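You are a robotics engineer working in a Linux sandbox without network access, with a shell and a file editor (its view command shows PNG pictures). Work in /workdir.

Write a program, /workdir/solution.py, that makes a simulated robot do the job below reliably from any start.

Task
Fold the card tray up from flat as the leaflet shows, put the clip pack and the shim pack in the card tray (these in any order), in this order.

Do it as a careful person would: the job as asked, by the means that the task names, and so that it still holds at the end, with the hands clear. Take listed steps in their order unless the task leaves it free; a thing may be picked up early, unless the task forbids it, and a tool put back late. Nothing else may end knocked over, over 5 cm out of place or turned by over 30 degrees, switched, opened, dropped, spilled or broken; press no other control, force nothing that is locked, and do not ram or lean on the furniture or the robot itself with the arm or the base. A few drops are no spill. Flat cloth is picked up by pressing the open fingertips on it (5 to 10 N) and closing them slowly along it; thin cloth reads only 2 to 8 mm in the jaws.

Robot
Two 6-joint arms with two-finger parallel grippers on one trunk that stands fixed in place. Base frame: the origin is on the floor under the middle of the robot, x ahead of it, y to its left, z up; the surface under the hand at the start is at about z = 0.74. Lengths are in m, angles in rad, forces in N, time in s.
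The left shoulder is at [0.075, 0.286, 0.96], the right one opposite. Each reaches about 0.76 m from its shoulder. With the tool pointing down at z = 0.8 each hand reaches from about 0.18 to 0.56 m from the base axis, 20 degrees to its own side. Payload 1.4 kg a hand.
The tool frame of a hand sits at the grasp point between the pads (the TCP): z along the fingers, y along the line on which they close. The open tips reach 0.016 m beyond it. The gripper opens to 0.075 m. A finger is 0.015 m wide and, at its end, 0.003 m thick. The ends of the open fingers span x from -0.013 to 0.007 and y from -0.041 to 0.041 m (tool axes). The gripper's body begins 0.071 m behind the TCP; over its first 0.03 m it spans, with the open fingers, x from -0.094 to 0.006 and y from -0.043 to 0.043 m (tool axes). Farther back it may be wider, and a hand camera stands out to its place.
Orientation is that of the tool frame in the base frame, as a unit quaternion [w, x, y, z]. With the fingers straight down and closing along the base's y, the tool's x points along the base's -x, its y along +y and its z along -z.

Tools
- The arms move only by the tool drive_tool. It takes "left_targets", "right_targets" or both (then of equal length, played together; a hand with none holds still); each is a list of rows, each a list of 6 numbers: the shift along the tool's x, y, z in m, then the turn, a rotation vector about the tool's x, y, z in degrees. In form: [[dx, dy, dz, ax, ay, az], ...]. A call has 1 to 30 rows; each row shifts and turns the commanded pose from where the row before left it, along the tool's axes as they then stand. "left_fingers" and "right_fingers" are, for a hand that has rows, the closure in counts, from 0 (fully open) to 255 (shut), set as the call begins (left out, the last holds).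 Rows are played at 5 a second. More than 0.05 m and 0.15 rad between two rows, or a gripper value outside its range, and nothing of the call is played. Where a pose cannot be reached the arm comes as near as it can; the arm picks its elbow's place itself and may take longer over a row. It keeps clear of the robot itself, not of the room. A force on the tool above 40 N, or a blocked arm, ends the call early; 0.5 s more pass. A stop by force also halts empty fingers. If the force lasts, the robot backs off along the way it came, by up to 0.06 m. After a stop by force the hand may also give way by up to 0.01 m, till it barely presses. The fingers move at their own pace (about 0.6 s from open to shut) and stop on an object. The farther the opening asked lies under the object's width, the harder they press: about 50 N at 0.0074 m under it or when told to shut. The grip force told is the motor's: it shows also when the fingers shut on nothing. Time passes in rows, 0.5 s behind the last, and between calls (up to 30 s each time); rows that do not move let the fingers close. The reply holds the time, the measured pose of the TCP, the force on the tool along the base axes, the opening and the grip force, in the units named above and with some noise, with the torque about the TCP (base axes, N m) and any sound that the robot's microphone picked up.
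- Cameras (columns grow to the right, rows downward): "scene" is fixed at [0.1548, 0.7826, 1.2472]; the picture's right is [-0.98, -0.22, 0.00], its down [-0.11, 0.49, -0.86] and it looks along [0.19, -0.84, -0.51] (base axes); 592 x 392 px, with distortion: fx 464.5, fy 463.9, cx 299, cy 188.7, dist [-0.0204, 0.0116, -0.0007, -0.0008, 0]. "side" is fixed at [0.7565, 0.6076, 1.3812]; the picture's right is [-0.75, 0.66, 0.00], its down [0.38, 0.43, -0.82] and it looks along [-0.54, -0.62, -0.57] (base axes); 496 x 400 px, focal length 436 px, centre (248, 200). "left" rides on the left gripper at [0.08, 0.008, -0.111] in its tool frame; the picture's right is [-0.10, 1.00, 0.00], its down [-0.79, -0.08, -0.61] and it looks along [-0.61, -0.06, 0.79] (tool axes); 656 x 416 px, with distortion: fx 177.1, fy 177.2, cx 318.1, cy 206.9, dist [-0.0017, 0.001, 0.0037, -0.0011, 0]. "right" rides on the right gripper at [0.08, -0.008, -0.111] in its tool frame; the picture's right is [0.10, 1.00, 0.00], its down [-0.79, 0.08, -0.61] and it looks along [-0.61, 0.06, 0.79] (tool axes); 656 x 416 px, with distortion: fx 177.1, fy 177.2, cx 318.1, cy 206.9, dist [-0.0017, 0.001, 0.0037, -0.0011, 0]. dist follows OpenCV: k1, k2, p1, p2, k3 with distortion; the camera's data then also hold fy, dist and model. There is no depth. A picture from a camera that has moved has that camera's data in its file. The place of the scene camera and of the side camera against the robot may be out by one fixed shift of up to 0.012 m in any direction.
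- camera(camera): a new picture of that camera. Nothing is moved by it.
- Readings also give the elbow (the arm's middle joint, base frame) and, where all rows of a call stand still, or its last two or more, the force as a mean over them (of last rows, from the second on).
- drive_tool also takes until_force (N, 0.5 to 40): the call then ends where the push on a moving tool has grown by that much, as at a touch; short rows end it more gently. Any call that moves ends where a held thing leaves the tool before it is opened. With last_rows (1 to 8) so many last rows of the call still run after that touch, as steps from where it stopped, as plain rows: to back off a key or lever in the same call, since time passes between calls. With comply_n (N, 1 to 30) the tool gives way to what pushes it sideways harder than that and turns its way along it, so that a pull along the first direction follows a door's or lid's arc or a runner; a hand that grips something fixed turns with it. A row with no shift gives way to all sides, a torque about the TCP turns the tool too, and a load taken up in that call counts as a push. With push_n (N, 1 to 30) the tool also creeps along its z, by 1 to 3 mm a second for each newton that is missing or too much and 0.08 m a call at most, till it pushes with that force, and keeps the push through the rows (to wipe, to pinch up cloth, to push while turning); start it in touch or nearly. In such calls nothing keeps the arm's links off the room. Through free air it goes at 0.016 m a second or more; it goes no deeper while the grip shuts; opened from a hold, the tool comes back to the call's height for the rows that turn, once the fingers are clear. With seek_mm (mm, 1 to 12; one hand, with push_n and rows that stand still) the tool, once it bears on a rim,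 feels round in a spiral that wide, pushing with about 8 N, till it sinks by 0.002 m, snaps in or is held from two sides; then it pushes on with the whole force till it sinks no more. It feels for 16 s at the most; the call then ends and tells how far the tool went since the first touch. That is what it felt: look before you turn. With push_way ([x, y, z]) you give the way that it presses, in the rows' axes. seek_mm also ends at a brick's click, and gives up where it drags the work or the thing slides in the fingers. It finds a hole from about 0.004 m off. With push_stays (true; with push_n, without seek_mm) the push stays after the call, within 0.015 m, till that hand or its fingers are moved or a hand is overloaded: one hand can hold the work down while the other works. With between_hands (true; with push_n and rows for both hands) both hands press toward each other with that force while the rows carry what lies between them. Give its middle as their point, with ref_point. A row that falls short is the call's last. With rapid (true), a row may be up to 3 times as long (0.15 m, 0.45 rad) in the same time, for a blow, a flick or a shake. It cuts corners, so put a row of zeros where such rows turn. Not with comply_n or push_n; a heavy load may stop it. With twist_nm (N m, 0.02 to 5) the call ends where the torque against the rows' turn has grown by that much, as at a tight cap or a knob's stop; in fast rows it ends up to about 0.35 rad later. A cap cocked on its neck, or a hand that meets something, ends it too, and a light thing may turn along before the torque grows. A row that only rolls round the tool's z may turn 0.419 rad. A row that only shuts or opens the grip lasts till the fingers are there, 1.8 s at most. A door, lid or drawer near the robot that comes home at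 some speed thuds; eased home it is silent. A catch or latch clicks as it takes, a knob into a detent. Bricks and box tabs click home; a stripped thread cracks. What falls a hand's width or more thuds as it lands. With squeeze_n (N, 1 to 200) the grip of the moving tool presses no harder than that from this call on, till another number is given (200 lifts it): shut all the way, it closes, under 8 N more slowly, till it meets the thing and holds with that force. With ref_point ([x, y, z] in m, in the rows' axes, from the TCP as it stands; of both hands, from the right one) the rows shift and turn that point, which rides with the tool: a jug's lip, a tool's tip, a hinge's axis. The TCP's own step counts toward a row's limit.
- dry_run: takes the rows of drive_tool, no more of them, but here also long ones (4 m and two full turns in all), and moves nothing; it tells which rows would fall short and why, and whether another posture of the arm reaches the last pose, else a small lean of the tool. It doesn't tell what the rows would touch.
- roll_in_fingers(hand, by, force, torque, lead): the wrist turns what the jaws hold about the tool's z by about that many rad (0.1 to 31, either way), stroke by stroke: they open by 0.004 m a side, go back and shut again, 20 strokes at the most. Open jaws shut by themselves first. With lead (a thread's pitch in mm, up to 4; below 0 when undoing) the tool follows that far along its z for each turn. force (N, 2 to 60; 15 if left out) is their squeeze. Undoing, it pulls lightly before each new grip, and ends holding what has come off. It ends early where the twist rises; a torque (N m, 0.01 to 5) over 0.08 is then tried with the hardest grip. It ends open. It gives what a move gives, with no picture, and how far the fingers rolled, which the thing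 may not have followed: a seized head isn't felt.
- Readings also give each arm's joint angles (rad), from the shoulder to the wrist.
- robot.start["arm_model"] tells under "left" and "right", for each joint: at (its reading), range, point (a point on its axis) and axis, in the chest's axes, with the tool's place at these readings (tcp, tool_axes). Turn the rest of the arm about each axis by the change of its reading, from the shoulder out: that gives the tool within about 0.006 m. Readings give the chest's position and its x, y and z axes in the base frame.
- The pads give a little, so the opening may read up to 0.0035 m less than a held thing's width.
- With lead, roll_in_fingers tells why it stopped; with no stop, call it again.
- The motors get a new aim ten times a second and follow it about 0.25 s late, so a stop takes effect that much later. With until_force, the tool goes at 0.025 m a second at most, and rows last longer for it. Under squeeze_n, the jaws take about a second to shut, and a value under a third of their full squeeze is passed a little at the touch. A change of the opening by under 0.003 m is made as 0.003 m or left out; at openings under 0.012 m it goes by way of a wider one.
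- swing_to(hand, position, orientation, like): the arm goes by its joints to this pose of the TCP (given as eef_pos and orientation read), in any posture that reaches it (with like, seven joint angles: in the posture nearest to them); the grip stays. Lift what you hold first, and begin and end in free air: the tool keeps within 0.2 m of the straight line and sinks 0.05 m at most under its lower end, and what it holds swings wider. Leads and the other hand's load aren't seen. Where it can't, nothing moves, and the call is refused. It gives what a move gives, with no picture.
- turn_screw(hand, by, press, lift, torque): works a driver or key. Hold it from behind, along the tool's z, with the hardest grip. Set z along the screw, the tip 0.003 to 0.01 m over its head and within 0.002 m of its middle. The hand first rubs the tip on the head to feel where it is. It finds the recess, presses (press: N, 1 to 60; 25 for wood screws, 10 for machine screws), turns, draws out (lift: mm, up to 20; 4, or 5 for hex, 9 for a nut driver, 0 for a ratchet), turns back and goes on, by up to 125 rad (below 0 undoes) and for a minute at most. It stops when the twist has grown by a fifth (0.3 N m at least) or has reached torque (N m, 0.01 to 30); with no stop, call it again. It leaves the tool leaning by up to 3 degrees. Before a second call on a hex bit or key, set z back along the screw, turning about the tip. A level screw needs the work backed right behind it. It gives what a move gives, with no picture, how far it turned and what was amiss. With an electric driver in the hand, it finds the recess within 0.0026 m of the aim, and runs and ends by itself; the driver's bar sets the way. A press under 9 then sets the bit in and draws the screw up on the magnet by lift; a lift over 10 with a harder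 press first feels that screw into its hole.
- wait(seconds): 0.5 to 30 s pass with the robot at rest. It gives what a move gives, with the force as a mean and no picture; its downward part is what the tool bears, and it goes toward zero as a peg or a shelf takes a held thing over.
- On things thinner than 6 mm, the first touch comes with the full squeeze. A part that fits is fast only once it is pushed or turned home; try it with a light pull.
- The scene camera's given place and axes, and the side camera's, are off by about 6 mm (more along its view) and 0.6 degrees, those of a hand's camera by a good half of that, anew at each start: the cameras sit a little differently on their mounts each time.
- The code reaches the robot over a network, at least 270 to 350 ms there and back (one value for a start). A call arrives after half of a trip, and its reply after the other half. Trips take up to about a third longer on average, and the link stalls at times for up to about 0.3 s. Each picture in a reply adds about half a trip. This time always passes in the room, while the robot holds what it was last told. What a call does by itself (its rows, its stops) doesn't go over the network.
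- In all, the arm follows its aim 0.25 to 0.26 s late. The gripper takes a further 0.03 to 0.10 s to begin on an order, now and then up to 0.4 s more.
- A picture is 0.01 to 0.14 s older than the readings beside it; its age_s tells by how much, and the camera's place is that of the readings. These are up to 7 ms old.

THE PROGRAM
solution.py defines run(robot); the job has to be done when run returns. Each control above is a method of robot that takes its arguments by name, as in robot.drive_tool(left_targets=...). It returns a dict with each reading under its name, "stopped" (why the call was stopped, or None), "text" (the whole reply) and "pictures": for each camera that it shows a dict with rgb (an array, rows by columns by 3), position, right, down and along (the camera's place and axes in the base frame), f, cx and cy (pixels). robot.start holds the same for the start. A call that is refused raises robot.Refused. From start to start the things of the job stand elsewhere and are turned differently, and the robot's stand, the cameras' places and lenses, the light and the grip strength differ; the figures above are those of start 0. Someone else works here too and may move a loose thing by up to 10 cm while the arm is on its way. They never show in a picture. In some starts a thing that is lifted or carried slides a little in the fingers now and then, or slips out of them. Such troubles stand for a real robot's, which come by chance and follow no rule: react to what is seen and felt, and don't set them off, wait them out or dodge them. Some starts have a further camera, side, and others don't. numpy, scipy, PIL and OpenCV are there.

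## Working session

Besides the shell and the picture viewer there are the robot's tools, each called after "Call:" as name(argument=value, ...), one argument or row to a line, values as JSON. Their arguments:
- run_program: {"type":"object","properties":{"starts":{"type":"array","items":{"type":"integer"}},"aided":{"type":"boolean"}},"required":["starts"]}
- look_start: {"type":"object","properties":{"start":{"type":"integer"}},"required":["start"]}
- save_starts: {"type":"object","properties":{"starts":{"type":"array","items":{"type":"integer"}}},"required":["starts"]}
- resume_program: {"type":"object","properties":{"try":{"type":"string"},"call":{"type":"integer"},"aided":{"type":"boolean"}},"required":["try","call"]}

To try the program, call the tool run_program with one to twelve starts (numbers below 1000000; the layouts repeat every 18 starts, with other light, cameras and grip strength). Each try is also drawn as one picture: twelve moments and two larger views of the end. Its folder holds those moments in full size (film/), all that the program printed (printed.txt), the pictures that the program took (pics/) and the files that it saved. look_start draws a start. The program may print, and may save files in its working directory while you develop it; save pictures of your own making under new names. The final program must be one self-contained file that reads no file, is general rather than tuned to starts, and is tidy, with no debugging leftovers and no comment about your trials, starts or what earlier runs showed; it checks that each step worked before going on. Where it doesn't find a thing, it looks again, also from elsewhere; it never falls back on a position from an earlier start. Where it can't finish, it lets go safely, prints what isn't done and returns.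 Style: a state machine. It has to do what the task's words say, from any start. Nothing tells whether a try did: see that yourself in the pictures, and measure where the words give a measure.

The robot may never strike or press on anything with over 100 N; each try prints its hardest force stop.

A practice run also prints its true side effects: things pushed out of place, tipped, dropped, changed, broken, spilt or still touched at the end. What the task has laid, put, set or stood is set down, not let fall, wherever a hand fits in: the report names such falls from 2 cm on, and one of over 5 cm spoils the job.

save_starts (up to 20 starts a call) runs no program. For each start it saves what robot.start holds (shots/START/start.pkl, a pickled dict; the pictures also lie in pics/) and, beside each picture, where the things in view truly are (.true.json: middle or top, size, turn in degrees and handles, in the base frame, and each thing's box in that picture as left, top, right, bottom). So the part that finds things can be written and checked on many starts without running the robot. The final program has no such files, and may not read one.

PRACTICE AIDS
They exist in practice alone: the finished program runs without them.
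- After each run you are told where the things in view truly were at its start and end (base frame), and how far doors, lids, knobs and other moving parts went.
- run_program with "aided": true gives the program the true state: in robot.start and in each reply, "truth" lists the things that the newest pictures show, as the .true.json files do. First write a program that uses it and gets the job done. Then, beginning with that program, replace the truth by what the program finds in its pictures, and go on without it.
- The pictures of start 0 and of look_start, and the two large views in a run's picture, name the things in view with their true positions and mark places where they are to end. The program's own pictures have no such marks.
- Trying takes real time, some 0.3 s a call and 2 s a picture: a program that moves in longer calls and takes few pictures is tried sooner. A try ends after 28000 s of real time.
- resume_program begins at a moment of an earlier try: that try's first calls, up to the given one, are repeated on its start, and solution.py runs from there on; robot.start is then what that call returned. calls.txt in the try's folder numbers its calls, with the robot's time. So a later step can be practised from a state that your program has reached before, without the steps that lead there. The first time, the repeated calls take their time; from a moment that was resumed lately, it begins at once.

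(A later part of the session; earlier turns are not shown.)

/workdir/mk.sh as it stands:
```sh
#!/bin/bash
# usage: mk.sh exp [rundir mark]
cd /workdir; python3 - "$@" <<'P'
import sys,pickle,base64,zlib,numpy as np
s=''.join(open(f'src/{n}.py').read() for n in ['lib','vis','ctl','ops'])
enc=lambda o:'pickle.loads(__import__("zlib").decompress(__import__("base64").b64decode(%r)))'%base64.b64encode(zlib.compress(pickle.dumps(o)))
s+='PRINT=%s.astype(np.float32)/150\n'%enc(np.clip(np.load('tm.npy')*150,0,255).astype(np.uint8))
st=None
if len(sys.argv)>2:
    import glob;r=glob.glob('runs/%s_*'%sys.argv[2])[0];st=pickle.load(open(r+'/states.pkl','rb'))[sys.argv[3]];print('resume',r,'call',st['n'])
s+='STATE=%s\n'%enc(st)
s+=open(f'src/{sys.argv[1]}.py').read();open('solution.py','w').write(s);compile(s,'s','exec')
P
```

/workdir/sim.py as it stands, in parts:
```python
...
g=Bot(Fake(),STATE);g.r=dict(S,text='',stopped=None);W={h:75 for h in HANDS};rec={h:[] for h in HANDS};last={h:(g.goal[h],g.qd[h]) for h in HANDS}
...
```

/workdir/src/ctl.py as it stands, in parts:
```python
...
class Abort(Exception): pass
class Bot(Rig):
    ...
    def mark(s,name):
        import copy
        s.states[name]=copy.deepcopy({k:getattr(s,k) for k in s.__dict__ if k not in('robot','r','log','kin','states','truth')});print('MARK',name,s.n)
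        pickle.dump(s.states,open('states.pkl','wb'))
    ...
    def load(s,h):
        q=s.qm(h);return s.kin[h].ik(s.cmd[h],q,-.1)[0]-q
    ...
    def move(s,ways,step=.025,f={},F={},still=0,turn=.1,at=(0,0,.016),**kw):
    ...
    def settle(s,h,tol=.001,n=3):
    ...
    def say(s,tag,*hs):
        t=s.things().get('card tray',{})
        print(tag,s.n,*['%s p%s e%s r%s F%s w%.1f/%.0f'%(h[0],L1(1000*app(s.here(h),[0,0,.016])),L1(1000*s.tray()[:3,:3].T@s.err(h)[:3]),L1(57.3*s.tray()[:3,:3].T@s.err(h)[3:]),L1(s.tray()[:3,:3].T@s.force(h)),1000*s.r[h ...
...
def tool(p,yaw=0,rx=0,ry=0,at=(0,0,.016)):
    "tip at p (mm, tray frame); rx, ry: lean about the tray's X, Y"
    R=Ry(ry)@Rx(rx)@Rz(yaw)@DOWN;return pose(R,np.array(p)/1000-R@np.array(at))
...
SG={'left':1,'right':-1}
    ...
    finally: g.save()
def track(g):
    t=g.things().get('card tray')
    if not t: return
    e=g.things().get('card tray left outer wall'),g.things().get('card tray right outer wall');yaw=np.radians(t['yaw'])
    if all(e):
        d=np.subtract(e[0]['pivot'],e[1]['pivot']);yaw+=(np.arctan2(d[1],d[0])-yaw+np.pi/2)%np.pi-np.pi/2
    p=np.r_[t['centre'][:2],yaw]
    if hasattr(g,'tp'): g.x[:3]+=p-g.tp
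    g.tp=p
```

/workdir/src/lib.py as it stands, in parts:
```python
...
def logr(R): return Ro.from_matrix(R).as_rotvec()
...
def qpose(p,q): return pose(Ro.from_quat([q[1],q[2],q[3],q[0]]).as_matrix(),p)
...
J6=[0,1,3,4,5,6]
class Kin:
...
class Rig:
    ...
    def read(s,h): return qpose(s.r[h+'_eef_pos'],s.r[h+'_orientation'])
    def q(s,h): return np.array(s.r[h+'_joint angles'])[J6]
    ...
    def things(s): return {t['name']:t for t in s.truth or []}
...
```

```bash
cd /workdir && cat src/vis.py src/hull.py sim.py mont.py && cat src/e5.py && ls runs
```

```text
OUT=[(0,128),(104.8,128),(104.8,126.3),(141.5,123),(165.5,110.6),(165.5,73),(163,70),(105,70),(105,67.7),(171.3,67.7),(171.3,64.2),(237.3,61),(237.3,0)]
def blank_template(s=1,W=260,H=150):
    k=8;im=np.ones(((2*H*s+1)*k,(2*W*s+1)*k),np.float32)
    def px(P): return np.round((np.array(P,float)+[W,H])*s*k+(k-1)/2).astype(np.int32)
    for a in(1,-1):
        for b in(1,-1):
            cv2.fillPoly(im,[px(np.array([(0,0)]+OUT)*[a,b])],0)
    for a in(1,-1):
        for b in(1,-1):
            cv2.fillPoly(im,[px(np.array([(98.7,21.3),(103.3,21.3),(103.3,49),(98.7,49)])*[a,b])],1)
    P=[(a*(79.2+6*np.cos(t)),b*(46.4+6*np.sin(t))) for a,b,ts in[(1,1,1),(-1,1,-1),(-1,-1,1),(1,-1,-1)] for t in np.linspace(0,np.pi/2,6)[::ts]]
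    cv2.polylines(im,[px(P)],True,1,int(1.6*s*k))
    return cv2.resize(im,(2*W*s+1,2*H*s+1),interpolation=cv2.INTER_AREA)
def noncard(c):
    if 'nc' not in c:
        f=c['rgb'].astype(np.float32)+2
        x=(f[...,0]-f[...,2])/(f[...,0]+f[...,2]);lum=f.mean(2)
        xs=cv2.GaussianBlur(x,(0,0),1.5);ls=cv2.GaussianBlur(lum,(0,0),1.5)
        m=(xs>.13)&(ls>60)&(f[...,2]>.35*f[...,1]);x0=np.median(x[m]) if m.any() else .2;l0=np.median(lum[m]) if m.any() else 120
        c['nc']=np.clip((x0-x)/.22,-.3,2).astype(np.float32)
        dark=cv2.morphologyEx(((xs<x0*.5)&(ls<.72*l0)).astype(np.uint8),cv2.MORPH_OPEN,np.ones((7,7),np.uint8))
        c['ok']=1-cv2.dilate(dark,np.ones((9,9),np.uint8)).astype(np.float32)
        thick=cv2.morphologyEx((xs<x0*.5).astype(np.uint8),cv2.MORPH_OPEN,np.ones((11,11),np.uint8))
        c['ok2']=np.minimum(c['ok'],1-cv2.dilate(thick,np.ones((7,7),np.uint8)))
    return c['nc']
def rectify(c,T,U,V,img):
    m=project(c,app(T,np.stack([U,V,0*U],-1))).astype(np.float32)
    return [cv2.remap(i,m[...,0],m[...,1],cv2.INTER_LINEAR) for i in img]
def align(c,T,tm,s,sigs,mask=None,key='ok',prior=(.02,.1),top=1.):
    "T: tray top in camera frame"
    H,W=tm.shape;U,V=np.meshgrid((np.arange(W)-(W-1)/2)/s/1000,(np.arange(H)-(H-1)/2)/s/1000)
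    nc=np.minimum(noncard(c),top)
    for sg in sigs:
        a,ok=rectify(c,T,U,V,[nc,c[key]]);ok=(ok>.99).astype(np.float32)
        if mask is not None: ok=ok*mask
        B=lambda x:cv2.GaussianBlur(x,(0,0),sg*s)
        w=B(ok);A=B(a*ok)/(w+1e-4);M=B(tm*ok)/(w+1e-4)
        gy,gx=np.gradient((A+M)/2,1/s/1000);C=inv(T)[:3,3]
        st=max(1,int(sg*s/1.5));sel=np.zeros_like(ok,bool);sel[::st,::st]=1;sel&=(w>.8)&(ok>0)
        u,v,gx,gy=U[sel],V[sel],gx[sel],gy[sel];gz=(gx*(u-C[0])+gy*(v-C[1]))/C[2]
        J=np.stack([gx,gy,gz,gz*v,-gz*u,gy*u-gx*v,-M[sel],-1+0*u,-u,-v],1);e=(M-A)[sel]
        wt=np.ones(len(e))/(1+((u-C[0])**2+(v-C[1])**2+C[2]**2)/.15**2)
        w2=wt
        for _ in range(3):
            Hs=(J.T*w2)@J/.1**2/10+np.diag([prior[0]**-2]*3+[prior[1]**-2]*3+[10,10,1,1]);x=np.linalg.solve(Hs,(J.T*w2)@e/.1**2/10)
            w2=wt/(1+((e-J@x)/.15)**2)
        T=T@pose(rot(x[3:6]),x[:3])
    cc=np.corrcoef(A[sel],M[sel])[0,1] if sel.sum()>20 else 0
    return T,cc,Hs[:6,:6]
def find_tip(c,guess,up):
    "pixel of a dark finger's end near guess; up: unit pixel direction along the finger"
    k=4;side=np.array([-up[1],up[0]]);a,b=np.meshgrid(np.arange(-20*k,20*k+1)/k,np.arange(-18*k,26*k+1)/k)
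    m=(guess+a[...,None]*side-b[...,None]*up).astype(np.float32)
    im=cv2.remap(c['rgb'].astype(np.float32).mean(2),m[...,0],m[...,1],cv2.INTER_CUBIC)
    lo=np.percentile(im[-6*k:],8);hi=np.median(im[:20*k])
    if hi<lo*1.5: return None
    n,lab=cv2.connectedComponents((im<(lo+hi)/2).astype(np.uint8))
    cnt=np.bincount(lab[-1],minlength=n);cnt[0]=0
    if cnt.max()==0: return None
    M=lab==cnt.argmax();top=np.nonzero(M.sum(1)>=1.5*k)[0][0]
    if top<2: return None
    r=M[top+2*k:top+5*k]
    if not 3*k<r.sum(1).mean()<10*k: return None
    return guess+a[0][np.nonzero(r)[1]].mean()*side-b[top,0]*up
def tips_seen(c,X,width,T=(.006,.0017,.0155)):
    out=[]
    for sg in(1,-1):
        P=np.array([T[0],sg*(width/2+T[1]),T[2]]);g=project(c,app(X,P));up=g-project(c,app(X,P-[.003,0,.01]));up/=np.linalg.norm(up)
        p=find_tip(c,g,up)
        if p is None: return None
        out.append((P,p))
    return out
def mount_fix(c,X,seen):
    f=lambda x:np.r_[np.concatenate([project(c,app(X@pose(rot(x[3:]),x[:3]),P))-p for P,p in seen])/.3,x[:3]/.003,x[3:]/.006]
    return least_squares(f,np.zeros(6),x_scale=.003).x
def hull(w,n=5):
    t=np.linspace(0,1,n);P=[]
    def box(a,b):
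        for s in t:
            (x0,x1,y0,y1,z)=np.array(a)+(np.array(b)-a)*s
            P.extend((x,y,z) for x in np.linspace(x0,x1,5) for y in np.linspace(y0,y1,3))
    for s in(1,-1):
        box((3,7,s*w/2,s*(w/2+3),16),(-90,7,s*w/2,s*(w/2+20),-55));box((-98,7,s*w/2,s*(w/2+30),-58),(-98,7,s*w/2,s*(w/2+30),-72))
    box((-94,6,-43,43,-71),(-94,6,-43,43,-101));box((-75,30,-45,45,-101),(-50,30,-35,35,-170));box((55,98,-22,22,-98),(55,105,-22,22,-150))
    return np.array(P)/1000
import sys,pickle,numpy as np
from scipy.spatial import cKDTree
exec(open('solution.py').read());exec(open('src/hull.py').read())
S=pickle.load(open('shots/6/start.pkl','rb'));S['truth']=[]
class Fake:
    start=S;Refused=Exception
    def wait(s,**k): return g.r
g=Bot(Fake(),STATE);g.r=dict(S,text='',stopped=None);W={h:75 for h in HANDS};rec={h:[] for h in HANDS};last={h:(g.goal[h],g.qd[h]) for h in HANDS}
so=Bot.solve
def solve(s,h,T,q):
    try: q=so(s,h,T,q)
    except Abort as e: print('   ',e)
    rec[h].append((T,q));return q
def arm(h,T,q):
    _,A,P=g.kin[h].chain(q);return np.array([P[2]+(P[3]-P[2])*t for t in np.linspace(0,1,8)]+[(P[3]+P[4])/2,P[4],P[5]])
def play(s,paths,fingers={},**kw):
    for h,f in fingers.items(): W[h]=75*(1-f/255) if kw.get('squeeze_n',200)>30 else 62
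    m=dict(jl=9,jc=9,body=9,table=9,hh=9)
    for h,p in paths.items():
        q=last[h][1]
        for T in p:
            q,e=g.kin[h].ik(T,q);r=g.kin[h].rng;m['jc']=min(m['jc'],np.minimum(q-r[:,0],r[:,1]-q).min());P=app(T,hull(W[h]));m['body']=min(m['body'],np.maximum(P[:,0]-.155,P[:,2]-.91).min())
        s.cmd[h]=p[-1]
    for k in range(max(len(r) for r in rec.values())):
        C={}
        for h in HANDS:
            if k<len(rec[h]):
                last[h]=T,q=rec[h][k];r=g.kin[h].rng;m['jl']=min(m['jl'],np.minimum(q-r[:,0],r[:,1]-q).min());H=hull(W[h]);m['table']=min(m['table'],app(T,H[H[:,2]<-.01])[:,2].min()-.743)
            T,q=last[h];C[h]=(app(T,hull(W[h])),arm(h,T,q))
        d=lambda a,b:cKDTree(a).query(b)[0].min();(a,b),(c,e)=C.values()
        m['hh']=min(m['hh'],d(a,c),d(a,e)-.04,d(b,c)-.04,d(b,e)-.08)
    for h in HANDS:
        rec[h].clear();T=g.kin[h].fk(last[h][1]);s.r[h+'_eef_pos']=T[:3,3];s.r[h+'_orientation']=quat(T);s.r[h+'_joint angles']=np.insert(last[h][1],2,0);s.r[h+'_grip_width']=W[h]/1000
    s.n+=1;bad=m['jl']<.08 or m['jc']<.02 or m['body']<.01 or m['table']<.008 or m['hh']<.015
    if bad or '-v' in sys.argv: print(s.n,'BAD' if bad else '',list(paths),' '.join('%s %.3f'%x for x in m.items()))
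    return s.r
Bot.solve=solve;Bot.play=play;Bot.look=Bot.cam=Bot.mark=Bot.save=lambda *a,**k:None;Bot.say=lambda s,t,*a:print('  ',t,s.n) if '-v' in sys.argv else None;Bot.took=lambda *a:None
job(g);print('done',g.n)
import sys,glob,pickle,cv2,numpy as np
# mont.py run n1,n2.. [scale] [crop x0,y0,x1,y1]
r=glob.glob('runs/%s_*'%sys.argv[1])[0];d=pickle.load(open(r+'/log.pkl','rb'))
C=[e for e in d['log'] if e['kind']=='cam']
if sys.argv[2].startswith('-'): C=C[int(sys.argv[2]):]
elif ':' in sys.argv[2]: a,b=map(int,sys.argv[2].split(':'));C=[e for e in C if a<=e['n']<=b]
elif sys.argv[2]!='all': C=[e for e in C if str(e['n']) in sys.argv[2].split(',')]
sc=float(sys.argv[3]) if len(sys.argv)>3 else 1
ims=[]
for e in C:
    im=np.zeros((416,656,3),np.uint8);a=e['c']['rgb'][:416,:656,::-1];im[:a.shape[0],:a.shape[1]]=a
    if len(sys.argv)>4: x0,y0,x1,y1=map(int,sys.argv[4].split(','));im=im[y0:y1,x0:x1]
    im=cv2.resize(im,None,fx=sc,fy=sc,interpolation=cv2.INTER_CUBIC if sc>1 else cv2.INTER_AREA);cv2.putText(im,'%d %s'%(e['n'],e['name']),(3,15),0,.55,(0,255,255),1);ims.append(im)
k=max(1,min(len(ims),1990//ims[0].shape[1]))
if len(ims)==4 and k==3:k=2
while len(ims)%k: ims.append(ims[0]*0)
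cv2.imwrite('v/a.png',np.vstack([np.hstack(ims[i:i+k]) for i in range(0,len(ims),k)]))
def job(g):
    g.move({'right':tool((0,-250,100),20)});track(g)
    wall(g,'left',1,lean=27);g.mark('f1');wall2(g,'left',1);g.mark('f2')
    wall(g,'left',-1,lean=28);g.mark('n1');wall2(g,'left',-1);g.mark('n2')
002_start0
003_start6
004_start6
005_start6
006_start6
007_start6
008_start6
009_start6
010_start0
011_start0
012_start16
013_start6
014_start6
015_start6
016_start6
017_start6
018_start6
019_start6
020_start6
021_start11
021_start6
```

View /workdir/start0/pics/000_scene.png

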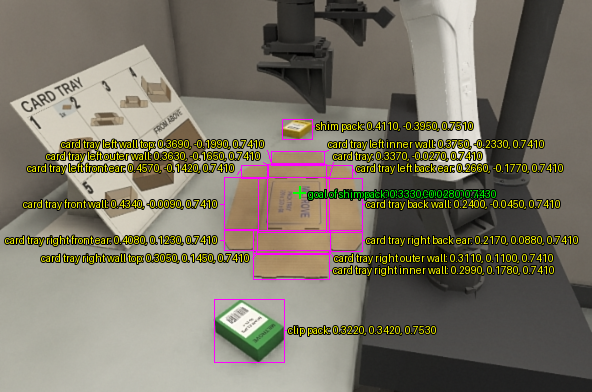

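View /workdir/start0/pics/000_side.png

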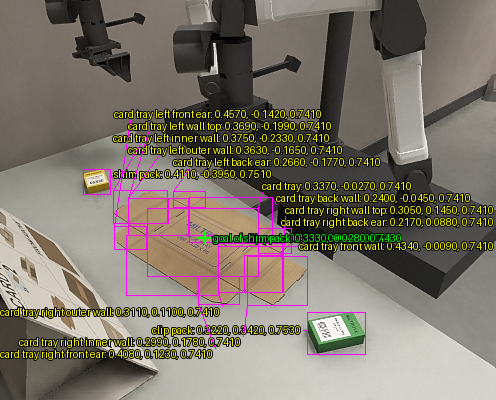

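```bash
cd /workdir && cat > src/ops.py <<'E'
def track(g):
    t=g.things().get('card tray')
    if not t: return
    e=g.things().get('card tray left outer wall'),g.things().get('card tray right outer wall');yaw=np.radians(t['yaw'])
    if all(e):
        d=np.subtract(e[0]['pivot'],e[1]['pivot']);yaw+=(np.arctan2(d[1],d[0])-yaw+np.pi/2)%np.pi-np.pi/2
    p=np.r_[t['centre'][:2],yaw]
    if hasattr(g,'tp'): g.x[:3]+=p-g.tp
    g.tp=p
def wall(g,h,side,Y=20,lean=22,strokes=(32,28),over=19,d=10):
    s=SG[h];fin=lambda w:np.array((0,-side*s*w/2,.016));W=lambda:g.r[h+'_grip_width']+.002
    T=lambda x,z,a,at:tool((side*x,Y,z),-s*90,-s*lean,-side*a,at)
    i=fin(.075);x=66.5-d;P=(0,0,-22)
    g.move({h:[T(x,30,-3,i),T(x,8,-3,i)]},f={h:0},still=2);g.settle(h);g.say('above',h)
    g.move({h:T(x,-1,-3,i)},F={h:(0,0,-4)},at=fin(0),step=.003)
    g.move({h:T(x,-1,-3,i)},F={h:P},at=fin(.04),still=1);g.say('down',h)
    for k,top in enumerate(strokes):
        g.move({h:T(x,-1,0 if k else -3,i)},f={h:255},squeeze_n=12,still=3);g.say('pinch',h)
        for a in np.linspace(0,top,4)[1:]:
            i=fin(W());g.move({h:T(x,-1,a,i)},F={h:P},at=i,turn=.05,f={h:255},squeeze_n=12+a/100);g.say('lift%d'%a,h)
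        i=fin(.075);g.move({h:T(x,-1,top,i)},F={h:P},at=i,f={h:0},still=2);g.say('open',h)
        g.move({h:T(x,-1,0,i)},F={h:P},at=i,still=1);g.say('back',h)
    for w,a in((.055,6),(.04,12),(.025,over),(.012,over)):
        i=fin(w);g.move({h:T(x,-1,a,i)},F={h:P},at=i,step=.004,f={h:255*(1-w/.075)},squeeze_n=12,still=1);g.say('w%d'%(w*1000),h)
    i=fin(.04);g.move({h:T(x,-1,0,i)},F={h:(0,0,-4)},at=i,f={h:120});g.say('open',h)
    g.move({h:T(x-8,80,0,i)},F={h:(0,0,0)},step=.015);track(g);g.say('up',h)
E
python3 - <<'E'
s=open('src/ctl.py').read();i=s.index('def track') if 'def track' in s else None
print(i)
if i: open('src/ctl.py','w').write(s[:i])
E
cat > src/e6.py <<'E'
def job(g):
    g.move({'right':tool((0,-250,100),20)});track(g)
    wall(g,'left',1,lean=24);g.mark('f1')
E
./mk.sh e6 014 cal && python3 sim.py
```

```text
7536
resume runs/014_start6 call 30
done 55
```

Call:
resume_program(
  try="runs/014_start6",
  call=30,
  aided=true,
)

```text
start 6: the program ran to its end; ended at 86 s after 10 calls; force stops 0; side effects: ct tray back is still touched; picture: runs/022_start6/film.png
truly, at the start (base frame, m): card tray middle [0.438, -0.08, 0.741], turned -90.0 degrees; clip pack middle [0.43, 0.351, 0.753], turned -19.0 degrees; card tray inside top [0.442, -0.08, 0.743], turned -90.0 degrees; shim pack middle [0.593, -0.368, 0.751], turned -32.0 degrees; card tray right front ear middle [0.34, -0.214, 0.741], turned to 0.0 degrees (shut 90.0, open 0.0); card tray front wall middle [0.34, -0.079, 0.741], turned to 0.0 degrees (shut 90.0, open 0.0); card tray right outer wall middle [0.437, -0.22, 0.741], turned to 0.0 degrees (shut 90.0, open 0.0); card tray right wall top middle [0.437, -0.255, 0.741], turned to 0.0 degrees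 (shut 90.0, open 0.0); card tray right inner wall middle [0.437, -0.289, 0.741], turned to 0.0 degrees (shut 90.0, open 0.0); card tray left front ear middle [0.342, 0.056, 0.741], turned to 0.0 degrees (shut 90.0, open 0.0); card tray right back ear middle [0.534, -0.215, 0.741], turned to 0.0 degrees (shut 90.0, open 0.0); card tray back wall middle [0.536, -0.08, 0.741], turned to 0.0 degrees (shut 90.0, open 0.0); card tray left outer wall middle [0.439, 0.06, 0.741], turned to 0.0 degrees (shut 90.0, open 0.0); card tray left wall top middle [0.439, 0.095, 0.741], turned to 0.0 degrees (shut 90.0, open 0.0); card tray left inner wall middle [0.439, 0.129, 0.741], turned to 0.0 degrees (shut 90.0, open 0.0); card tray left back ear middle [0.535, 0.054, 0.741], turned to 0.0 degrees (shut 90.0, open 0.0)
truly, at the end (base frame, m): card tray middle [0.396, -0.021, 0.742], turned -89.0 degrees; clip pack middle [0.43, 0.351, 0.753], turned -19.0 degrees; card tray inside top [0.4, -0.021, 0.743], turned -89.0 degrees; shim pack middle [0.593, -0.368, 0.751], turned -32.0 degrees; card tray back wall middle [0.494, -0.019, 0.741], turned to -0.0 degrees (shut 90.0, open 0.0); card tray left back ear middle [0.491, 0.116, 0.742], turned to 0.3 degrees (shut 90.0, open 0.0); card tray right inner wall middle [0.4, -0.23, 0.742], turned to -0.0 degrees (shut 90.0, open 0.0); card tray left outer wall middle [0.394, 0.119, 0.742], turned to 0.0 degrees (shut 90.0, open 0.0); card tray right wall top middle [0.399, -0.195, 0.742], turned to 0.1 degrees (shut 90.0, open 0.0); card tray left wall top middle [0.393, 0.154, 0.742], turned to -0.1 degrees (shut 90.0, open 0.0); card tray right outer wall middle [0.399, -0.161, 0.742], turned to 0.0 degrees (shut 90.0, open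 0.0); card tray right back ear middle [0.495, -0.154, 0.742], turned to 0.1 degrees (shut 90.0, open 0.0); card tray front wall middle [0.298, -0.022, 0.742], turned to 0.0 degrees (shut 90.0, open 0.0); card tray left inner wall middle [0.393, 0.189, 0.742], turned to 0.1 degrees (shut 90.0, open 0.0); card tray right front ear middle [0.302, -0.157, 0.742], turned to 0.0 degrees (shut 90.0, open 0.0); card tray left front ear middle [0.297, 0.113, 0.742], turned to 0.0 degrees (shut 90.0, open 0.0)
truly, parts that move: card tray right front ear turns from 90 (shut) to 0 (open) degrees: 0 at the start, 0 to 0 on the way, 0 at the end; card tray front wall turns from 90 (shut) to 0 (open) degrees: 0 at the start, 0 to 0 on the way, 0 at the end; card tray right outer wall turns from 90 (shut) to 0 (open) degrees: 0 at the start, 0 to 0 on the way, 0 at the end; card tray right wall top turns from 90 (shut) to 0 (open) degrees: 0 at the start, 0 to 0.1 on the way, 0.1 at the end; card tray right inner wall turns from 90 (shut) to 0 (open) degrees: 0 at the start, 0 to 0 on the way, -0 at the end; card tray left front ear turns from 90 (shut) to 0 (open) degrees: 0 at the start, 0 to 0 on the way, 0 at the end; card tray right back ear turns from 90 (shut) to 0 (open) degrees: 0 at the start, 0 to 0.1 on the way, 0.1 at the end; card tray back wall turns from 90 (shut) to 0 (open) degrees: 0 at the start, -0.1 to 0 on the way, -0 at the end
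above 35 l p(95.1 18.9 8.1) e(1.1 -1.1 2.1) r(-0.1 -0.1 -0.0) F(-3.0 3.3 -0.9) w75.0/0 |  (406, -26, 742, -90, 0)
down 37 l p(91.3 19.4 -2.6) e(-2.7 -0.9 0.4) r(1.1 -0.5 -1.2) F(-7.3 1.5 25.4) w74.4/0 |  (406, -26, 742, -90, 0)
pinch 38 l p(97.5 21.7 -5.9) e(3.2 1.2 -2.7) r(1.9 -2.0 -1.3) F(-1.7 -0.4 24.3) w41.3/8 |  (406, -26, 742, -90, 0)
lift10 39 l p(80.7 24.3 -4.4) e(2.5 4.1 -7.4) r(0.9 -1.3 0.2) F(1.9 -2.0 13.9) w0.0/44 |  (408, -25, 742, -90, 0)
STOP 40 stopped in row 4 (left hand): the arm was blocked (hand on something outside); the commanded pose is now the measured one
  ! 40 stops so far: 1
ABORT lost left
```

```bash
cd /workdir && sed -i 's/over=19,d=10/over=19,d=6/' src/ops.py && python3 - <<'E'
s=open('src/ops.py').read()
s=s.replace("still=3);g.say('pinch',h)\n","still=3);g.say('pinch',h)\n        if W()<.045: raise Abort('slipped')\n")
s=s.replace("g.say('lift%d'%a,h)\n","g.say('lift%d'%a,h)\n            if W()<.02: raise Abort('slipped')\n")
open('src/ops.py','w').write(s)
E
./mk.sh e6 014 cal
```

```text
resume runs/014_start6 call 30
```

Call:
resume_program(
  try="runs/014_start6",
  call=30,
  aided=true,
)

```text
start 6: the program ran to its end; ended at 86 s after 10 calls; force stops 0; side effects: none; picture: runs/023_start6/film.png
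truly, at the start (base frame, m): card tray middle [0.438, -0.08, 0.741], turned -90.0 degrees; clip pack middle [0.43, 0.351, 0.753], turned -19.0 degrees; card tray inside top [0.442, -0.08, 0.743], turned -90.0 degrees; shim pack middle [0.593, -0.368, 0.751], turned -32.0 degrees; card tray right front ear middle [0.34, -0.214, 0.741], turned to 0.0 degrees (shut 90.0, open 0.0); card tray front wall middle [0.34, -0.079, 0.741], turned to 0.0 degrees (shut 90.0, open 0.0); card tray right outer wall middle [0.437, -0.22, 0.741], turned to 0.0 degrees (shut 90.0, open 0.0); card tray right wall top middle [0.437, -0.255, 0.741], turned to 0.0 degrees (shut 90.0, open 0.0); card tray right inner wall middle [0.437, -0.289, 0.741], turned to 0.0 degrees (shut 90.0, open 0.0); card tray left front ear middle [0.342, 0.056, 0.741], turned to 0.0 degrees (shut 90.0, open 0.0); card tray right back ear middle [0.534, -0.215, 0.741], turned to 0.0 degrees (shut 90.0, open 0.0); card tray back wall middle [0.536, -0.08, 0.741], turned to 0.0 degrees (shut 90.0, open 0.0); card tray left outer wall middle [0.439, 0.06, 0.741], turned to 0.0 degrees (shut 90.0, open 0.0); card tray left wall top middle [0.439, 0.095, 0.741], turned to 0.0 degrees (shut 90.0, open 0.0); card tray left inner wall middle [0.439, 0.129, 0.741], turned to 0.0 degrees (shut 90.0, open 0.0); card tray left back ear middle [0.535, 0.054, 0.741], turned to 0.0 degrees (shut 90.0, open 0.0)
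truly, at the end (base frame, m): card tray middle [0.41, -0.025, 0.742], turned -90.0 degrees; clip pack middle [0.43, 0.351, 0.753], turned -19.0 degrees; card tray inside top [0.414, -0.025, 0.743], turned -90.0 degrees; shim pack middle [0.593, -0.368, 0.751], turned -32.0 degrees; card tray back wall middle [0.508, -0.024, 0.744], turned to 4.3 degrees (shut 90.0, open 0.0); card tray left back ear middle [0.507, 0.11, 0.744], turned to 0.0 degrees (shut 90.0, open 0.0); card tray right inner wall middle [0.411, -0.234, 0.742], turned to -0.0 degrees (shut 90.0, open 0.0); card tray left outer wall middle [0.41, 0.115, 0.742], turned to 0.2 degrees (shut 90.0, open 0.0); card tray right wall top middle [0.411, -0.2, 0.742], turned to 0.1 degrees (shut 90.0, open 0.0); card tray right outer wall middle [0.411, -0.165, 0.742], turned to -0.0 degrees (shut 90.0, open 0.0); card tray left wall top middle [0.41, 0.15, 0.742], turned to -0.1 degrees (shut 90.0, open 0.0); card tray right back ear middle [0.507, -0.159, 0.744], turned to 0.0 degrees (shut 90.0, open 0.0); card tray front wall middle [0.312, -0.025, 0.742], turned to 0.0 degrees (shut 90.0, open 0.0); card tray right front ear middle [0.314, -0.16, 0.742], turned to 0.0 degrees (shut 90.0, open 0.0); card tray left inner wall middle [0.41, 0.185, 0.742], turned to 0.1 degrees (shut 90.0, open 0.0); card tray left front ear middle [0.313, 0.11, 0.742], turned to 0.0 degrees (shut 90.0, open 0.0)
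truly, parts that move: card tray right front ear turns from 90 (shut) to 0 (open) degrees: 0 at the start, 0 to 0 on the way, 0 at the end; card tray front wall turns from 90 (shut) to 0 (open) degrees: 0 at the start, 0 to 0 on the way, 0 at the end; card tray right outer wall turns from 90 (shut) to 0 (open) degrees: 0 at the start, 0 to 0 on the way, -0 at the end; card tray right wall top turns from 90 (shut) to 0 (open) degrees: 0 at the start, 0 to 0.1 on the way, 0.1 at the end; card tray right inner wall turns from 90 (shut) to 0 (open) degrees: 0 at the start, 0 to 0 on the way, -0 at the end; card tray left front ear turns from 90 (shut) to 0 (open) degrees: 0 at the start, 0 to 0 on the way, 0 at the end; card tray right back ear turns from 90 (shut) to 0 (open) degrees: 0 at the start, 0 to 0 on the way, 0 at the end; card tray back wall turns from 90 (shut) to 0 (open) degrees: 0 at the start, 0 to 15 on the way, 4.3 at the end
above 35 l p(102.0 16.4 8.0) e(3.9 -3.5 1.9) r(-0.3 -0.9 -0.0) F(8.5 -3.9 -1.3) w75.0/0 |  (406, -26, 742, -90, 0)
down 37 l p(95.5 19.5 -4.6) e(-2.4 -0.7 -1.6) r(0.8 -0.3 -1.3) F(-6.5 2.1 24.6) w74.4/0 |  (406, -26, 742, -90, 0)
pinch 38 l p(98.2 19.9 -5.5) e(0.2 -0.4 -2.4) r(1.0 -0.8 -1.2) F(-3.0 1.0 24.3) w64.0/10 |  (409, -26, 742, -90, 0)
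lift10 39 l p(94.7 24.5 1.1) e(1.9 4.5 -4.0) r(0.0 0.0 -0.6) F(4.3 -1.8 19.3) w63.7/8 | b=15 (409, -26, 741, -90, 0)
STOP 40 stopped in row 4 (left hand): the arm was blocked (hand on something outside); the commanded pose is now the measured one
  ! 40 stops so far: 1
ABORT lost left
```

```bash
cd /workdir && cat > dump.py <<'E'
import sys,glob,pickle
exec(open('src/lib.py').read())
r=glob.glob('runs/%s_*'%sys.argv[1])[0];d=pickle.load(open(r+'/log.pkl','rb'));h=sys.argv[2];a,b=map(int,sys.argv[3].split(':'))
k=Kin(d['model'][h],np.array([0,0,.96]))
for e in d['log']:
    if a<=e['n']<=b and e['kind']!='cam':
        R=e['r'];T=qpose(R[h+'_eef_pos'],R[h+'_orientation']);C=e['cmd'][h];q=np.array(R[h+'_joint angles'])[J6]
        print(e['n'],'t%.1f'%R['t'],'dp',((C[:3,3]-T[:3,3])*1000).round(1),'dr',np.degrees(logr(C[:3,:3]@T[:3,:3].T)).round(1),'q',q.round(2),'F',R[h+'_ft_force'],'w',R[h+'_grip_width'])
print(k.rng.T)
E
python3 dump.py 023 left 35:41; python3 dump.py 019 left 33:42
```

```text
35 t71.0 dp [-1.1 -7.3  9.4] dr [-1.7 -0.6  0.2] q [ 0.55  1.22  0.75  0.98  1.19 -1.04] F [8.6, -3.7, -1.3] w 0.075
36 t72.7 dp [-12.3  10.2 -32. ] dr [1.8 3.2 0.3] q [ 0.55  1.22  0.78  0.96  1.2  -1.04] F [3.5, -2.6, 8.7] w 0.0749
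37 t74.2 dp [-46.6  46.1 -95.7] dr [10.3  9.1  0.2] q [ 0.55  1.23  0.79  0.96  1.2  -1.05] F [-6.5, 2.0, 24.6] w 0.0744
38 t80.6 dp [-49.8  46.2 -94.9] dr [10.1  9.7  0.2] q [ 0.55  1.24  0.77  0.96  1.21 -1.05] F [-2.0, 0.8, 24.2] w 0.064
39 t82.5 dp [-66.7  54.  -75.3] dr [13.  12.7  1.8] q [ 0.59  0.94  1.35  0.45  1.32 -1.04] F [4.3, -1.7, 19.3] w 0.0637
40 t85.8 dp [-82.8  64.9 -80.1] dr [13.7 17.6  1.2] q [ 0.64  0.83  1.63  0.15  1.45 -1.04] F [2.0, -0.5, 0.9] w 0.0278
[[-2.5831 -1.5359  0.0349 -1.5359  0.0349 -2.0595]
 [ 3.0194  2.0595  3.0543  1.5359  3.1067  2.0595]]
33 t69.1 dp [ -40.9   39.9 -101.2] dr [ 8.8  7.2 -1.5] q [ 0.55  1.2   0.85  0.96  1.26 -1.06] F [-3.5, 0.5, 27.5] w 0.0746
34 t75.6 dp [ -41.2   40.1 -100.7] dr [ 8.7  7.2 -1.4] q [ 0.55  1.2   0.85  0.96  1.27 -1.06] F [-4.5, 2.0, 28.5] w 0.0726
35 t77.8 dp [-53.   46.9 -82.5] dr [11.7  8.9  0.4] q [ 0.56  1.03  1.16  0.69  1.3  -1.05] F [3.8, -0.5, 23.2] w 0.0714
36 t79.4 dp [-72.6  55.5 -83.1] dr [13.  13.6  1.1] q [ 0.59  0.91  1.4   0.46  1.37 -1.05] F [3.6, -1.0, 23.4] w 0.0709
37 t81.1 dp [-90.5  64.9 -86.7] dr [14.4 17.5  1.1] q [ 0.62  0.83  1.59  0.26  1.45 -1.05] F [4.9, -1.9, 22.2] w 0.0702
38 t91.9 dp [-90.4  64.9 -86.9] dr [14.2 17.9  1.2] q [ 0.62  0.83  1.6   0.25  1.45 -1.05] F [2.4, -2.2, 22.1] w 0.0701
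39 t93.8 dp [-12.1   3.1  -7.9] dr [1.8 2.8 0.4] q [ 0.62  0.81  1.61  0.2   1.46 -1.05] F [-0.6, 0.9, 1.4] w 0.0749
40 t95.5 dp [-6.1  3.1 -9.2] dr [0.8 2.9 0.4] q [ 0.58  0.84  1.26  0.66  1.35 -1.04] F [-6.5, 3.7, 0.3] w 0.075
41 t106.4 dp [-1.5  0.1 -7.8] dr [0.1 1.4 0.4] q [ 0.58  0.85  1.25  0.69  1.35 -1.04] F [-5.9, 3.7, -0.2] w 0.075
42 t108.3 dp [ -0.8   0.3 -14.1] dr [-0.5  0.7 -0. ] q [ 0.55  1.16  0.87  0.96  1.23 -1.05] F [0.7, -1.2, 2.6] w 0.075
[[-2.5831 -1.5359  0.0349 -1.5359  0.0349 -2.0595]
 [ 3.0194  2.0595  3.0543  1.5359  3.1067  2.0595]]
```

```bash
cd /workdir && sed -i 's/turn=.05,f={h:255}/turn=.025,f={h:255}/; s/P=(0,0,-22)/P=(0,0,-20)/; s/squeeze_n=12/squeeze_n=11/g' src/ops.py && sed -i "s/at=i,still=1);g.say('back'/at=i,still=1,turn=.04);g.say('back'/; s/at=i,step=.004,f/at=i,step=.004,turn=.03,f/" src/ops.py && ./mk.sh e6 014 cal
```

```text
resume runs/014_start6 call 30
```

Call:
resume_program(
  try="runs/014_start6",
  call=30,
  aided=true,
)

```text
start 6: the program ran to its end; ended at 87 s after 10 calls; force stops 0; side effects: none; picture: runs/024_start6/film.png
truly, at the start (base frame, m): card tray middle [0.438, -0.08, 0.741], turned -90.0 degrees; clip pack middle [0.43, 0.351, 0.753], turned -19.0 degrees; card tray inside top [0.442, -0.08, 0.743], turned -90.0 degrees; shim pack middle [0.593, -0.368, 0.751], turned -32.0 degrees; card tray right front ear middle [0.34, -0.214, 0.741], turned to 0.0 degrees (shut 90.0, open 0.0); card tray front wall middle [0.34, -0.079, 0.741], turned to 0.0 degrees (shut 90.0, open 0.0); card tray right outer wall middle [0.437, -0.22, 0.741], turned to 0.0 degrees (shut 90.0, open 0.0); card tray right wall top middle [0.437, -0.255, 0.741], turned to 0.0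 degrees (shut 90.0, open 0.0); card tray right inner wall middle [0.437, -0.289, 0.741], turned to 0.0 degrees (shut 90.0, open 0.0); card tray left front ear middle [0.342, 0.056, 0.741], turned to 0.0 degrees (shut 90.0, open 0.0); card tray right back ear middle [0.534, -0.215, 0.741], turned to 0.0 degrees (shut 90.0, open 0.0); card tray back wall middle [0.536, -0.08, 0.741], turned to 0.0 degrees (shut 90.0, open 0.0); card tray left outer wall middle [0.439, 0.06, 0.741], turned to 0.0 degrees (shut 90.0, open 0.0); card tray left wall top middle [0.439, 0.095, 0.741], turned to 0.0 degrees (shut 90.0, open 0.0); card tray left inner wall middle [0.439, 0.129, 0.741], turned to 0.0 degrees (shut 90.0, open 0.0); card tray left back ear middle [0.535, 0.054, 0.741], turned to 0.0 degrees (shut 90.0, open 0.0)
truly, at the end (base frame, m): card tray middle [0.407, -0.026, 0.741], turned -90.0 degrees; clip pack middle [0.43, 0.351, 0.753], turned -19.0 degrees; card tray inside top [0.411, -0.026, 0.743], turned -90.0 degrees; shim pack middle [0.593, -0.368, 0.751], turned -32.0 degrees; card tray back wall middle [0.505, -0.025, 0.745], turned to 5.8 degrees (shut 90.0, open 0.0); card tray left back ear middle [0.503, 0.11, 0.745], turned to 0.0 degrees (shut 90.0, open 0.0); card tray right inner wall middle [0.407, -0.235, 0.742], turned to -0.0 degrees (shut 90.0, open 0.0); card tray right wall top middle [0.407, -0.2, 0.742], turned to 0.1 degrees (shut 90.0, open 0.0); card tray left outer wall middle [0.406, 0.114, 0.742], turned to 0.0 degrees (shut 90.0, open 0.0); card tray right outer wall middle [0.407, -0.166, 0.742], turned to 0.0 degrees (shut 90.0, open 0.0); card tray right back ear middle [0.504, -0.16, 0.745], turned to 0.0 degrees (shut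 90.0, open 0.0); card tray left wall top middle [0.406, 0.149, 0.742], turned to -0.1 degrees (shut 90.0, open 0.0); card tray right front ear middle [0.31, -0.161, 0.742], turned to 0.0 degrees (shut 90.0, open 0.0); card tray front wall middle [0.308, -0.026, 0.742], turned to 0.0 degrees (shut 90.0, open 0.0); card tray left inner wall middle [0.406, 0.184, 0.742], turned to 0.1 degrees (shut 90.0, open 0.0); card tray left front ear middle [0.309, 0.109, 0.742], turned to 0.0 degrees (shut 90.0, open 0.0)
truly, parts that move: card tray right front ear turns from 90 (shut) to 0 (open) degrees: 0 at the start, 0 to 0 on the way, 0 at the end; card tray front wall turns from 90 (shut) to 0 (open) degrees: 0 at the start, 0 to 0 on the way, 0 at the end; card tray right outer wall turns from 90 (shut) to 0 (open) degrees: 0 at the start, 0 to 0 on the way, 0 at the end; card tray right wall top turns from 90 (shut) to 0 (open) degrees: 0 at the start, 0 to 0.1 on the way, 0.1 at the end; card tray right inner wall turns from 90 (shut) to 0 (open) degrees: 0 at the start, 0 to 0 on the way, -0 at the end; card tray left front ear turns from 90 (shut) to 0 (open) degrees: 0 at the start, 0 to 0 on the way, 0 at the end; card tray right back ear turns from 90 (shut) to 0 (open) degrees: 0 at the start, 0 to 0 on the way, 0 at the end; card tray back wall turns from 90 (shut) to 0 (open) degrees: 0 at the start, 0 to 15 on the way, 5.8 at the end
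above 35 l p(99.8 14.7 7.4) e(1.7 -5.2 1.3) r(-0.5 -0.6 -0.3) F(6.6 -3.1 -0.9) w75.0/0 |  (406, -26, 742, -90, 0)
down 37 l p(93.7 20.0 -4.4) e(-4.2 -0.3 -1.3) r(1.2 -0.3 -1.2) F(-3.6 0.1 23.9) w74.4/0 |  (406, -26, 742, -90, 0)
pinch 38 l p(97.1 20.3 -5.0) e(-0.9 -0.1 -1.8) r(1.4 -1.0 -1.3) F(-2.6 0.4 22.7) w64.0/10 |  (407, -26, 742, -90, 0)
lift10 39 l p(94.8 24.1 2.9) e(1.9 4.1 -2.3) r(-0.0 -0.3 -0.6) F(4.6 -1.9 17.9) w63.7/8 | b=15 (407, -26, 741, -90, 0)
STOP 40 stopped in row 8 (left hand): the arm was blocked (hand on something outside); the commanded pose is now the measured one
  ! 40 stops so far: 1
ABORT lost left
```

```bash
cd /workdir && sed -i "s/'F',R\[h+'_ft_force'\]/'dq',(k.ik(C,q,-.1)[0]-q).round(2),'F',R[h+'_ft_force']/" dump.py && python3 dump.py 024 left 37:41 | head -4; python3 dump.py 019 left 33:38 | head -6; grep -l blocked runs/*/printed.txt; tail -3 runs/024_start6/calls.txt | cut -c1-600
```

```text
37 t74.0 dp [-38.1  44.1 -89.2] dr [9.9 7.6 0.2] q [ 0.55  1.22  0.8   0.96  1.21 -1.05] dq [-0.01  0.15  0.07 -0.01  0.08 -0.01] F [-3.6, 0.0, 23.9] w 0.0744
38 t80.5 dp [-42.   44.3 -88.7] dr [9.7 8.4 0.4] q [ 0.55  1.23  0.78  0.96  1.22 -1.05] dq [-0.01  0.14  0.08 -0.01  0.07 -0.01] F [-1.7, 0.1, 22.7] w 0.064
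39 t83.5 dp [-60.2  48.8 -70.5] dr [11.8 11.8  1.9] q [ 0.59  0.94  1.36  0.44  1.32 -1.04] dq [0.01 0.1  0.07 0.11 0.06 0.03] F [4.6, -1.8, 17.9] w 0.0637
40 t86.4 dp [-83.8  59.9 -79.7] dr [13.9 16.9  0.9] q [ 0.63  0.83  1.61  0.14  1.44 -1.05] dq [0.01 0.1  0.09 0.2  0.03 0.02] F [1.2, -0.2, 0.9] w 0.0592
33 t69.1 dp [ -40.9   39.9 -101.2] dr [ 8.8  7.2 -1.5] q [ 0.55  1.2   0.85  0.96  1.26 -1.06] dq [-0.    0.18  0.07 -0.05  0.06 -0.03] F [-3.5, 0.5, 27.5] w 0.0746
34 t75.6 dp [ -41.2   40.1 -100.7] dr [ 8.7  7.2 -1.4] q [ 0.55  1.2   0.85  0.96  1.27 -1.06] dq [-0.    0.17  0.08 -0.06  0.06 -0.03] F [-4.5, 2.0, 28.5] w 0.0726
35 t77.8 dp [-53.   46.9 -82.5] dr [11.7  8.9  0.4] q [ 0.56  1.03  1.16  0.69  1.3  -1.05] dq [0.01 0.13 0.09 0.02 0.09 0.  ] F [3.8, -0.5, 23.2] w 0.0714
36 t79.4 dp [-72.6  55.5 -83.1] dr [13.  13.6  1.1] q [ 0.59  0.91  1.4   0.46  1.37 -1.05] dq [0.01 0.13 0.09 0.09 0.06 0.02] F [3.6, -1.0, 23.4] w 0.0709
37 t81.1 dp [-90.5  64.9 -86.7] dr [14.4 17.5  1.1] q [ 0.62  0.83  1.59  0.26  1.45 -1.05] dq [0.01 0.13 0.1  0.16 0.03 0.02] F [4.9, -1.9, 22.2] w 0.0702
38 t91.9 dp [-90.4  64.9 -86.9] dr [14.2 17.9  1.2] q [ 0.62  0.83  1.6   0.25  1.45 -1.05] dq [0.01 0.13 0.1  0.17 0.02 0.02] F [2.4, -2.2, 22.1] w 0.0701
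runs/009_start6/printed.txt
runs/012_start16/printed.txt
runs/019_start6/printed.txt
runs/020_start6/printed.txt
runs/022_start6/printed.txt
runs/023_start6/printed.txt
runs/024_start6/printed.txt
38 80.5 s drive_tool
39 83.5 s drive_tool
40 86.4 s drive_tool
```

```bash
cd /workdir && sed -i 's/P=(0,0,-20)/P=(0,0,-12)/; s/squeeze_n=11/squeeze_n=8/g; s/turn=.025,f={h:255}/turn=.04,f={h:255}/' src/ops.py && ./mk.sh e6 014 cal
```

```text
resume runs/014_start6 call 30
```

Call:
resume_program(
  try="runs/014_start6",
  call=30,
  aided=true,
)

```text
start 6: the program ran to its end; ended at 85 s after 10 calls; force stops 0; side effects: ct tray back is still touched; picture: runs/025_start6/film.png
truly, at the start (base frame, m): card tray middle [0.438, -0.08, 0.741], turned -90.0 degrees; clip pack middle [0.43, 0.351, 0.753], turned -19.0 degrees; card tray inside top [0.442, -0.08, 0.743], turned -90.0 degrees; shim pack middle [0.593, -0.368, 0.751], turned -32.0 degrees; card tray right front ear middle [0.34, -0.214, 0.741], turned to 0.0 degrees (shut 90.0, open 0.0); card tray front wall middle [0.34, -0.079, 0.741], turned to 0.0 degrees (shut 90.0, open 0.0); card tray right outer wall middle [0.437, -0.22, 0.741], turned to 0.0 degrees (shut 90.0, open 0.0); card tray right wall top middle [0.437, -0.255, 0.741], turned to 0.0 degrees (shut 90.0, open 0.0); card tray right inner wall middle [0.437, -0.289, 0.741], turned to 0.0 degrees (shut 90.0, open 0.0); card tray left front ear middle [0.342, 0.056, 0.741], turned to 0.0 degrees (shut 90.0, open 0.0); card tray right back ear middle [0.534, -0.215, 0.741], turned to 0.0 degrees (shut 90.0, open 0.0); card tray back wall middle [0.536, -0.08, 0.741], turned to 0.0 degrees (shut 90.0, open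 0.0); card tray left outer wall middle [0.439, 0.06, 0.741], turned to 0.0 degrees (shut 90.0, open 0.0); card tray left wall top middle [0.439, 0.095, 0.741], turned to 0.0 degrees (shut 90.0, open 0.0); card tray left inner wall middle [0.439, 0.129, 0.741], turned to 0.0 degrees (shut 90.0, open 0.0); card tray left back ear middle [0.535, 0.054, 0.741], turned to 0.0 degrees (shut 90.0, open 0.0)
truly, at the end (base frame, m): card tray middle [0.411, -0.024, 0.742], turned -90.0 degrees; clip pack middle [0.43, 0.351, 0.753], turned -19.0 degrees; card tray inside top [0.415, -0.024, 0.743], turned -90.0 degrees; shim pack middle [0.593, -0.368, 0.751], turned -32.0 degrees; card tray back wall middle [0.509, -0.023, 0.742], turned to 0.0 degrees (shut 90.0, open 0.0); card tray left back ear middle [0.507, 0.112, 0.742], turned to 0.0 degrees (shut 90.0, open 0.0); card tray right inner wall middle [0.413, -0.233, 0.742], turned to -0.0 degrees (shut 90.0, open 0.0); card tray left outer wall middle [0.41, 0.116, 0.742], turned to 0.0 degrees (shut 90.0, open 0.0); card tray right wall top middle [0.412, -0.199, 0.742], turned to 0.1 degrees (shut 90.0, open 0.0); card tray left wall top middle [0.41, 0.151, 0.742], turned to -0.1 degrees (shut 90.0, open 0.0); card tray right outer wall middle [0.412, -0.164, 0.742], turned to 0.0 degrees (shut 90.0, open 0.0); card tray right back ear middle [0.509, -0.158, 0.742], turned to 0.0 degrees (shut 90.0, open 0.0); card tray front wall middle [0.313, -0.024, 0.742], turned to 0.0 degrees (shut 90.0, open 0.0); card tray right front ear middle [0.315, -0.159, 0.742], turned to 0.0 degrees (shut 90.0, open 0.0); card tray left inner wall middle [0.41, 0.185, 0.742], turned to 0.1 degrees (shut 90.0, open 0.0); card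 tray left front ear middle [0.313, 0.11, 0.742], turned to 0.0 degrees (shut 90.0, open 0.0)
truly, parts that move: card tray right front ear turns from 90 (shut) to 0 (open) degrees: 0 at the start, 0 to 0 on the way, 0 at the end; card tray front wall turns from 90 (shut) to 0 (open) degrees: 0 at the start, 0 to 0 on the way, 0 at the end; card tray right outer wall turns from 90 (shut) to 0 (open) degrees: 0 at the start, 0 to 0 on the way, 0 at the end; card tray right wall top turns from 90 (shut) to 0 (open) degrees: 0 at the start, 0 to 0.1 on the way, 0.1 at the end; card tray right inner wall turns from 90 (shut) to 0 (open) degrees: 0 at the start, 0 to 0 on the way, -0 at the end; card tray left front ear turns from 90 (shut) to 0 (open) degrees: 0 at the start, 0 to 0 on the way, 0 at the end; card tray right back ear turns from 90 (shut) to 0 (open) degrees: 0 at the start, 0 to 0 on the way, 0 at the end; card tray back wall turns from 90 (shut) to 0 (open) degrees: 0 at the start, 0 to 0.1 on the way, 0 at the end
above 35 l p(102.0 16.4 8.0) e(3.9 -3.5 1.9) r(-0.3 -0.9 -0.0) F(8.5 -3.9 -1.3) w75.0/0 |  (406, -26, 742, -90, 0)
down 37 l p(95.7 19.0 -2.3) e(-2.3 -1.1 0.8) r(0.5 -0.3 -0.7) F(0.7 -1.5 15.8) w74.6/0 |  (406, -26, 742, -90, 0)
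pinch 38 l p(99.6 22.3 -3.2) e(1.6 2.2 -0.2) r(0.1 -0.4 -0.4) F(-2.4 1.2 14.7) w60.2/8 |  (407, -26, 742, -90, 0)
lift10 39 l p(94.2 23.1 3.1) e(2.9 3.0 -1.7) r(0.2 -0.6 0.5) F(3.3 -2.0 9.3) w45.4/0 |  (408, -25, 742, -90, 0)
lift21 40 l p(80.1 25.2 -0.7) e(-2.3 5.0 -8.2) r(0.5 0.8 0.5) F(5.9 -3.7 6.1) w15.7/0 |  (411, -24, 742, -90, 0)
ABORT slipped
```

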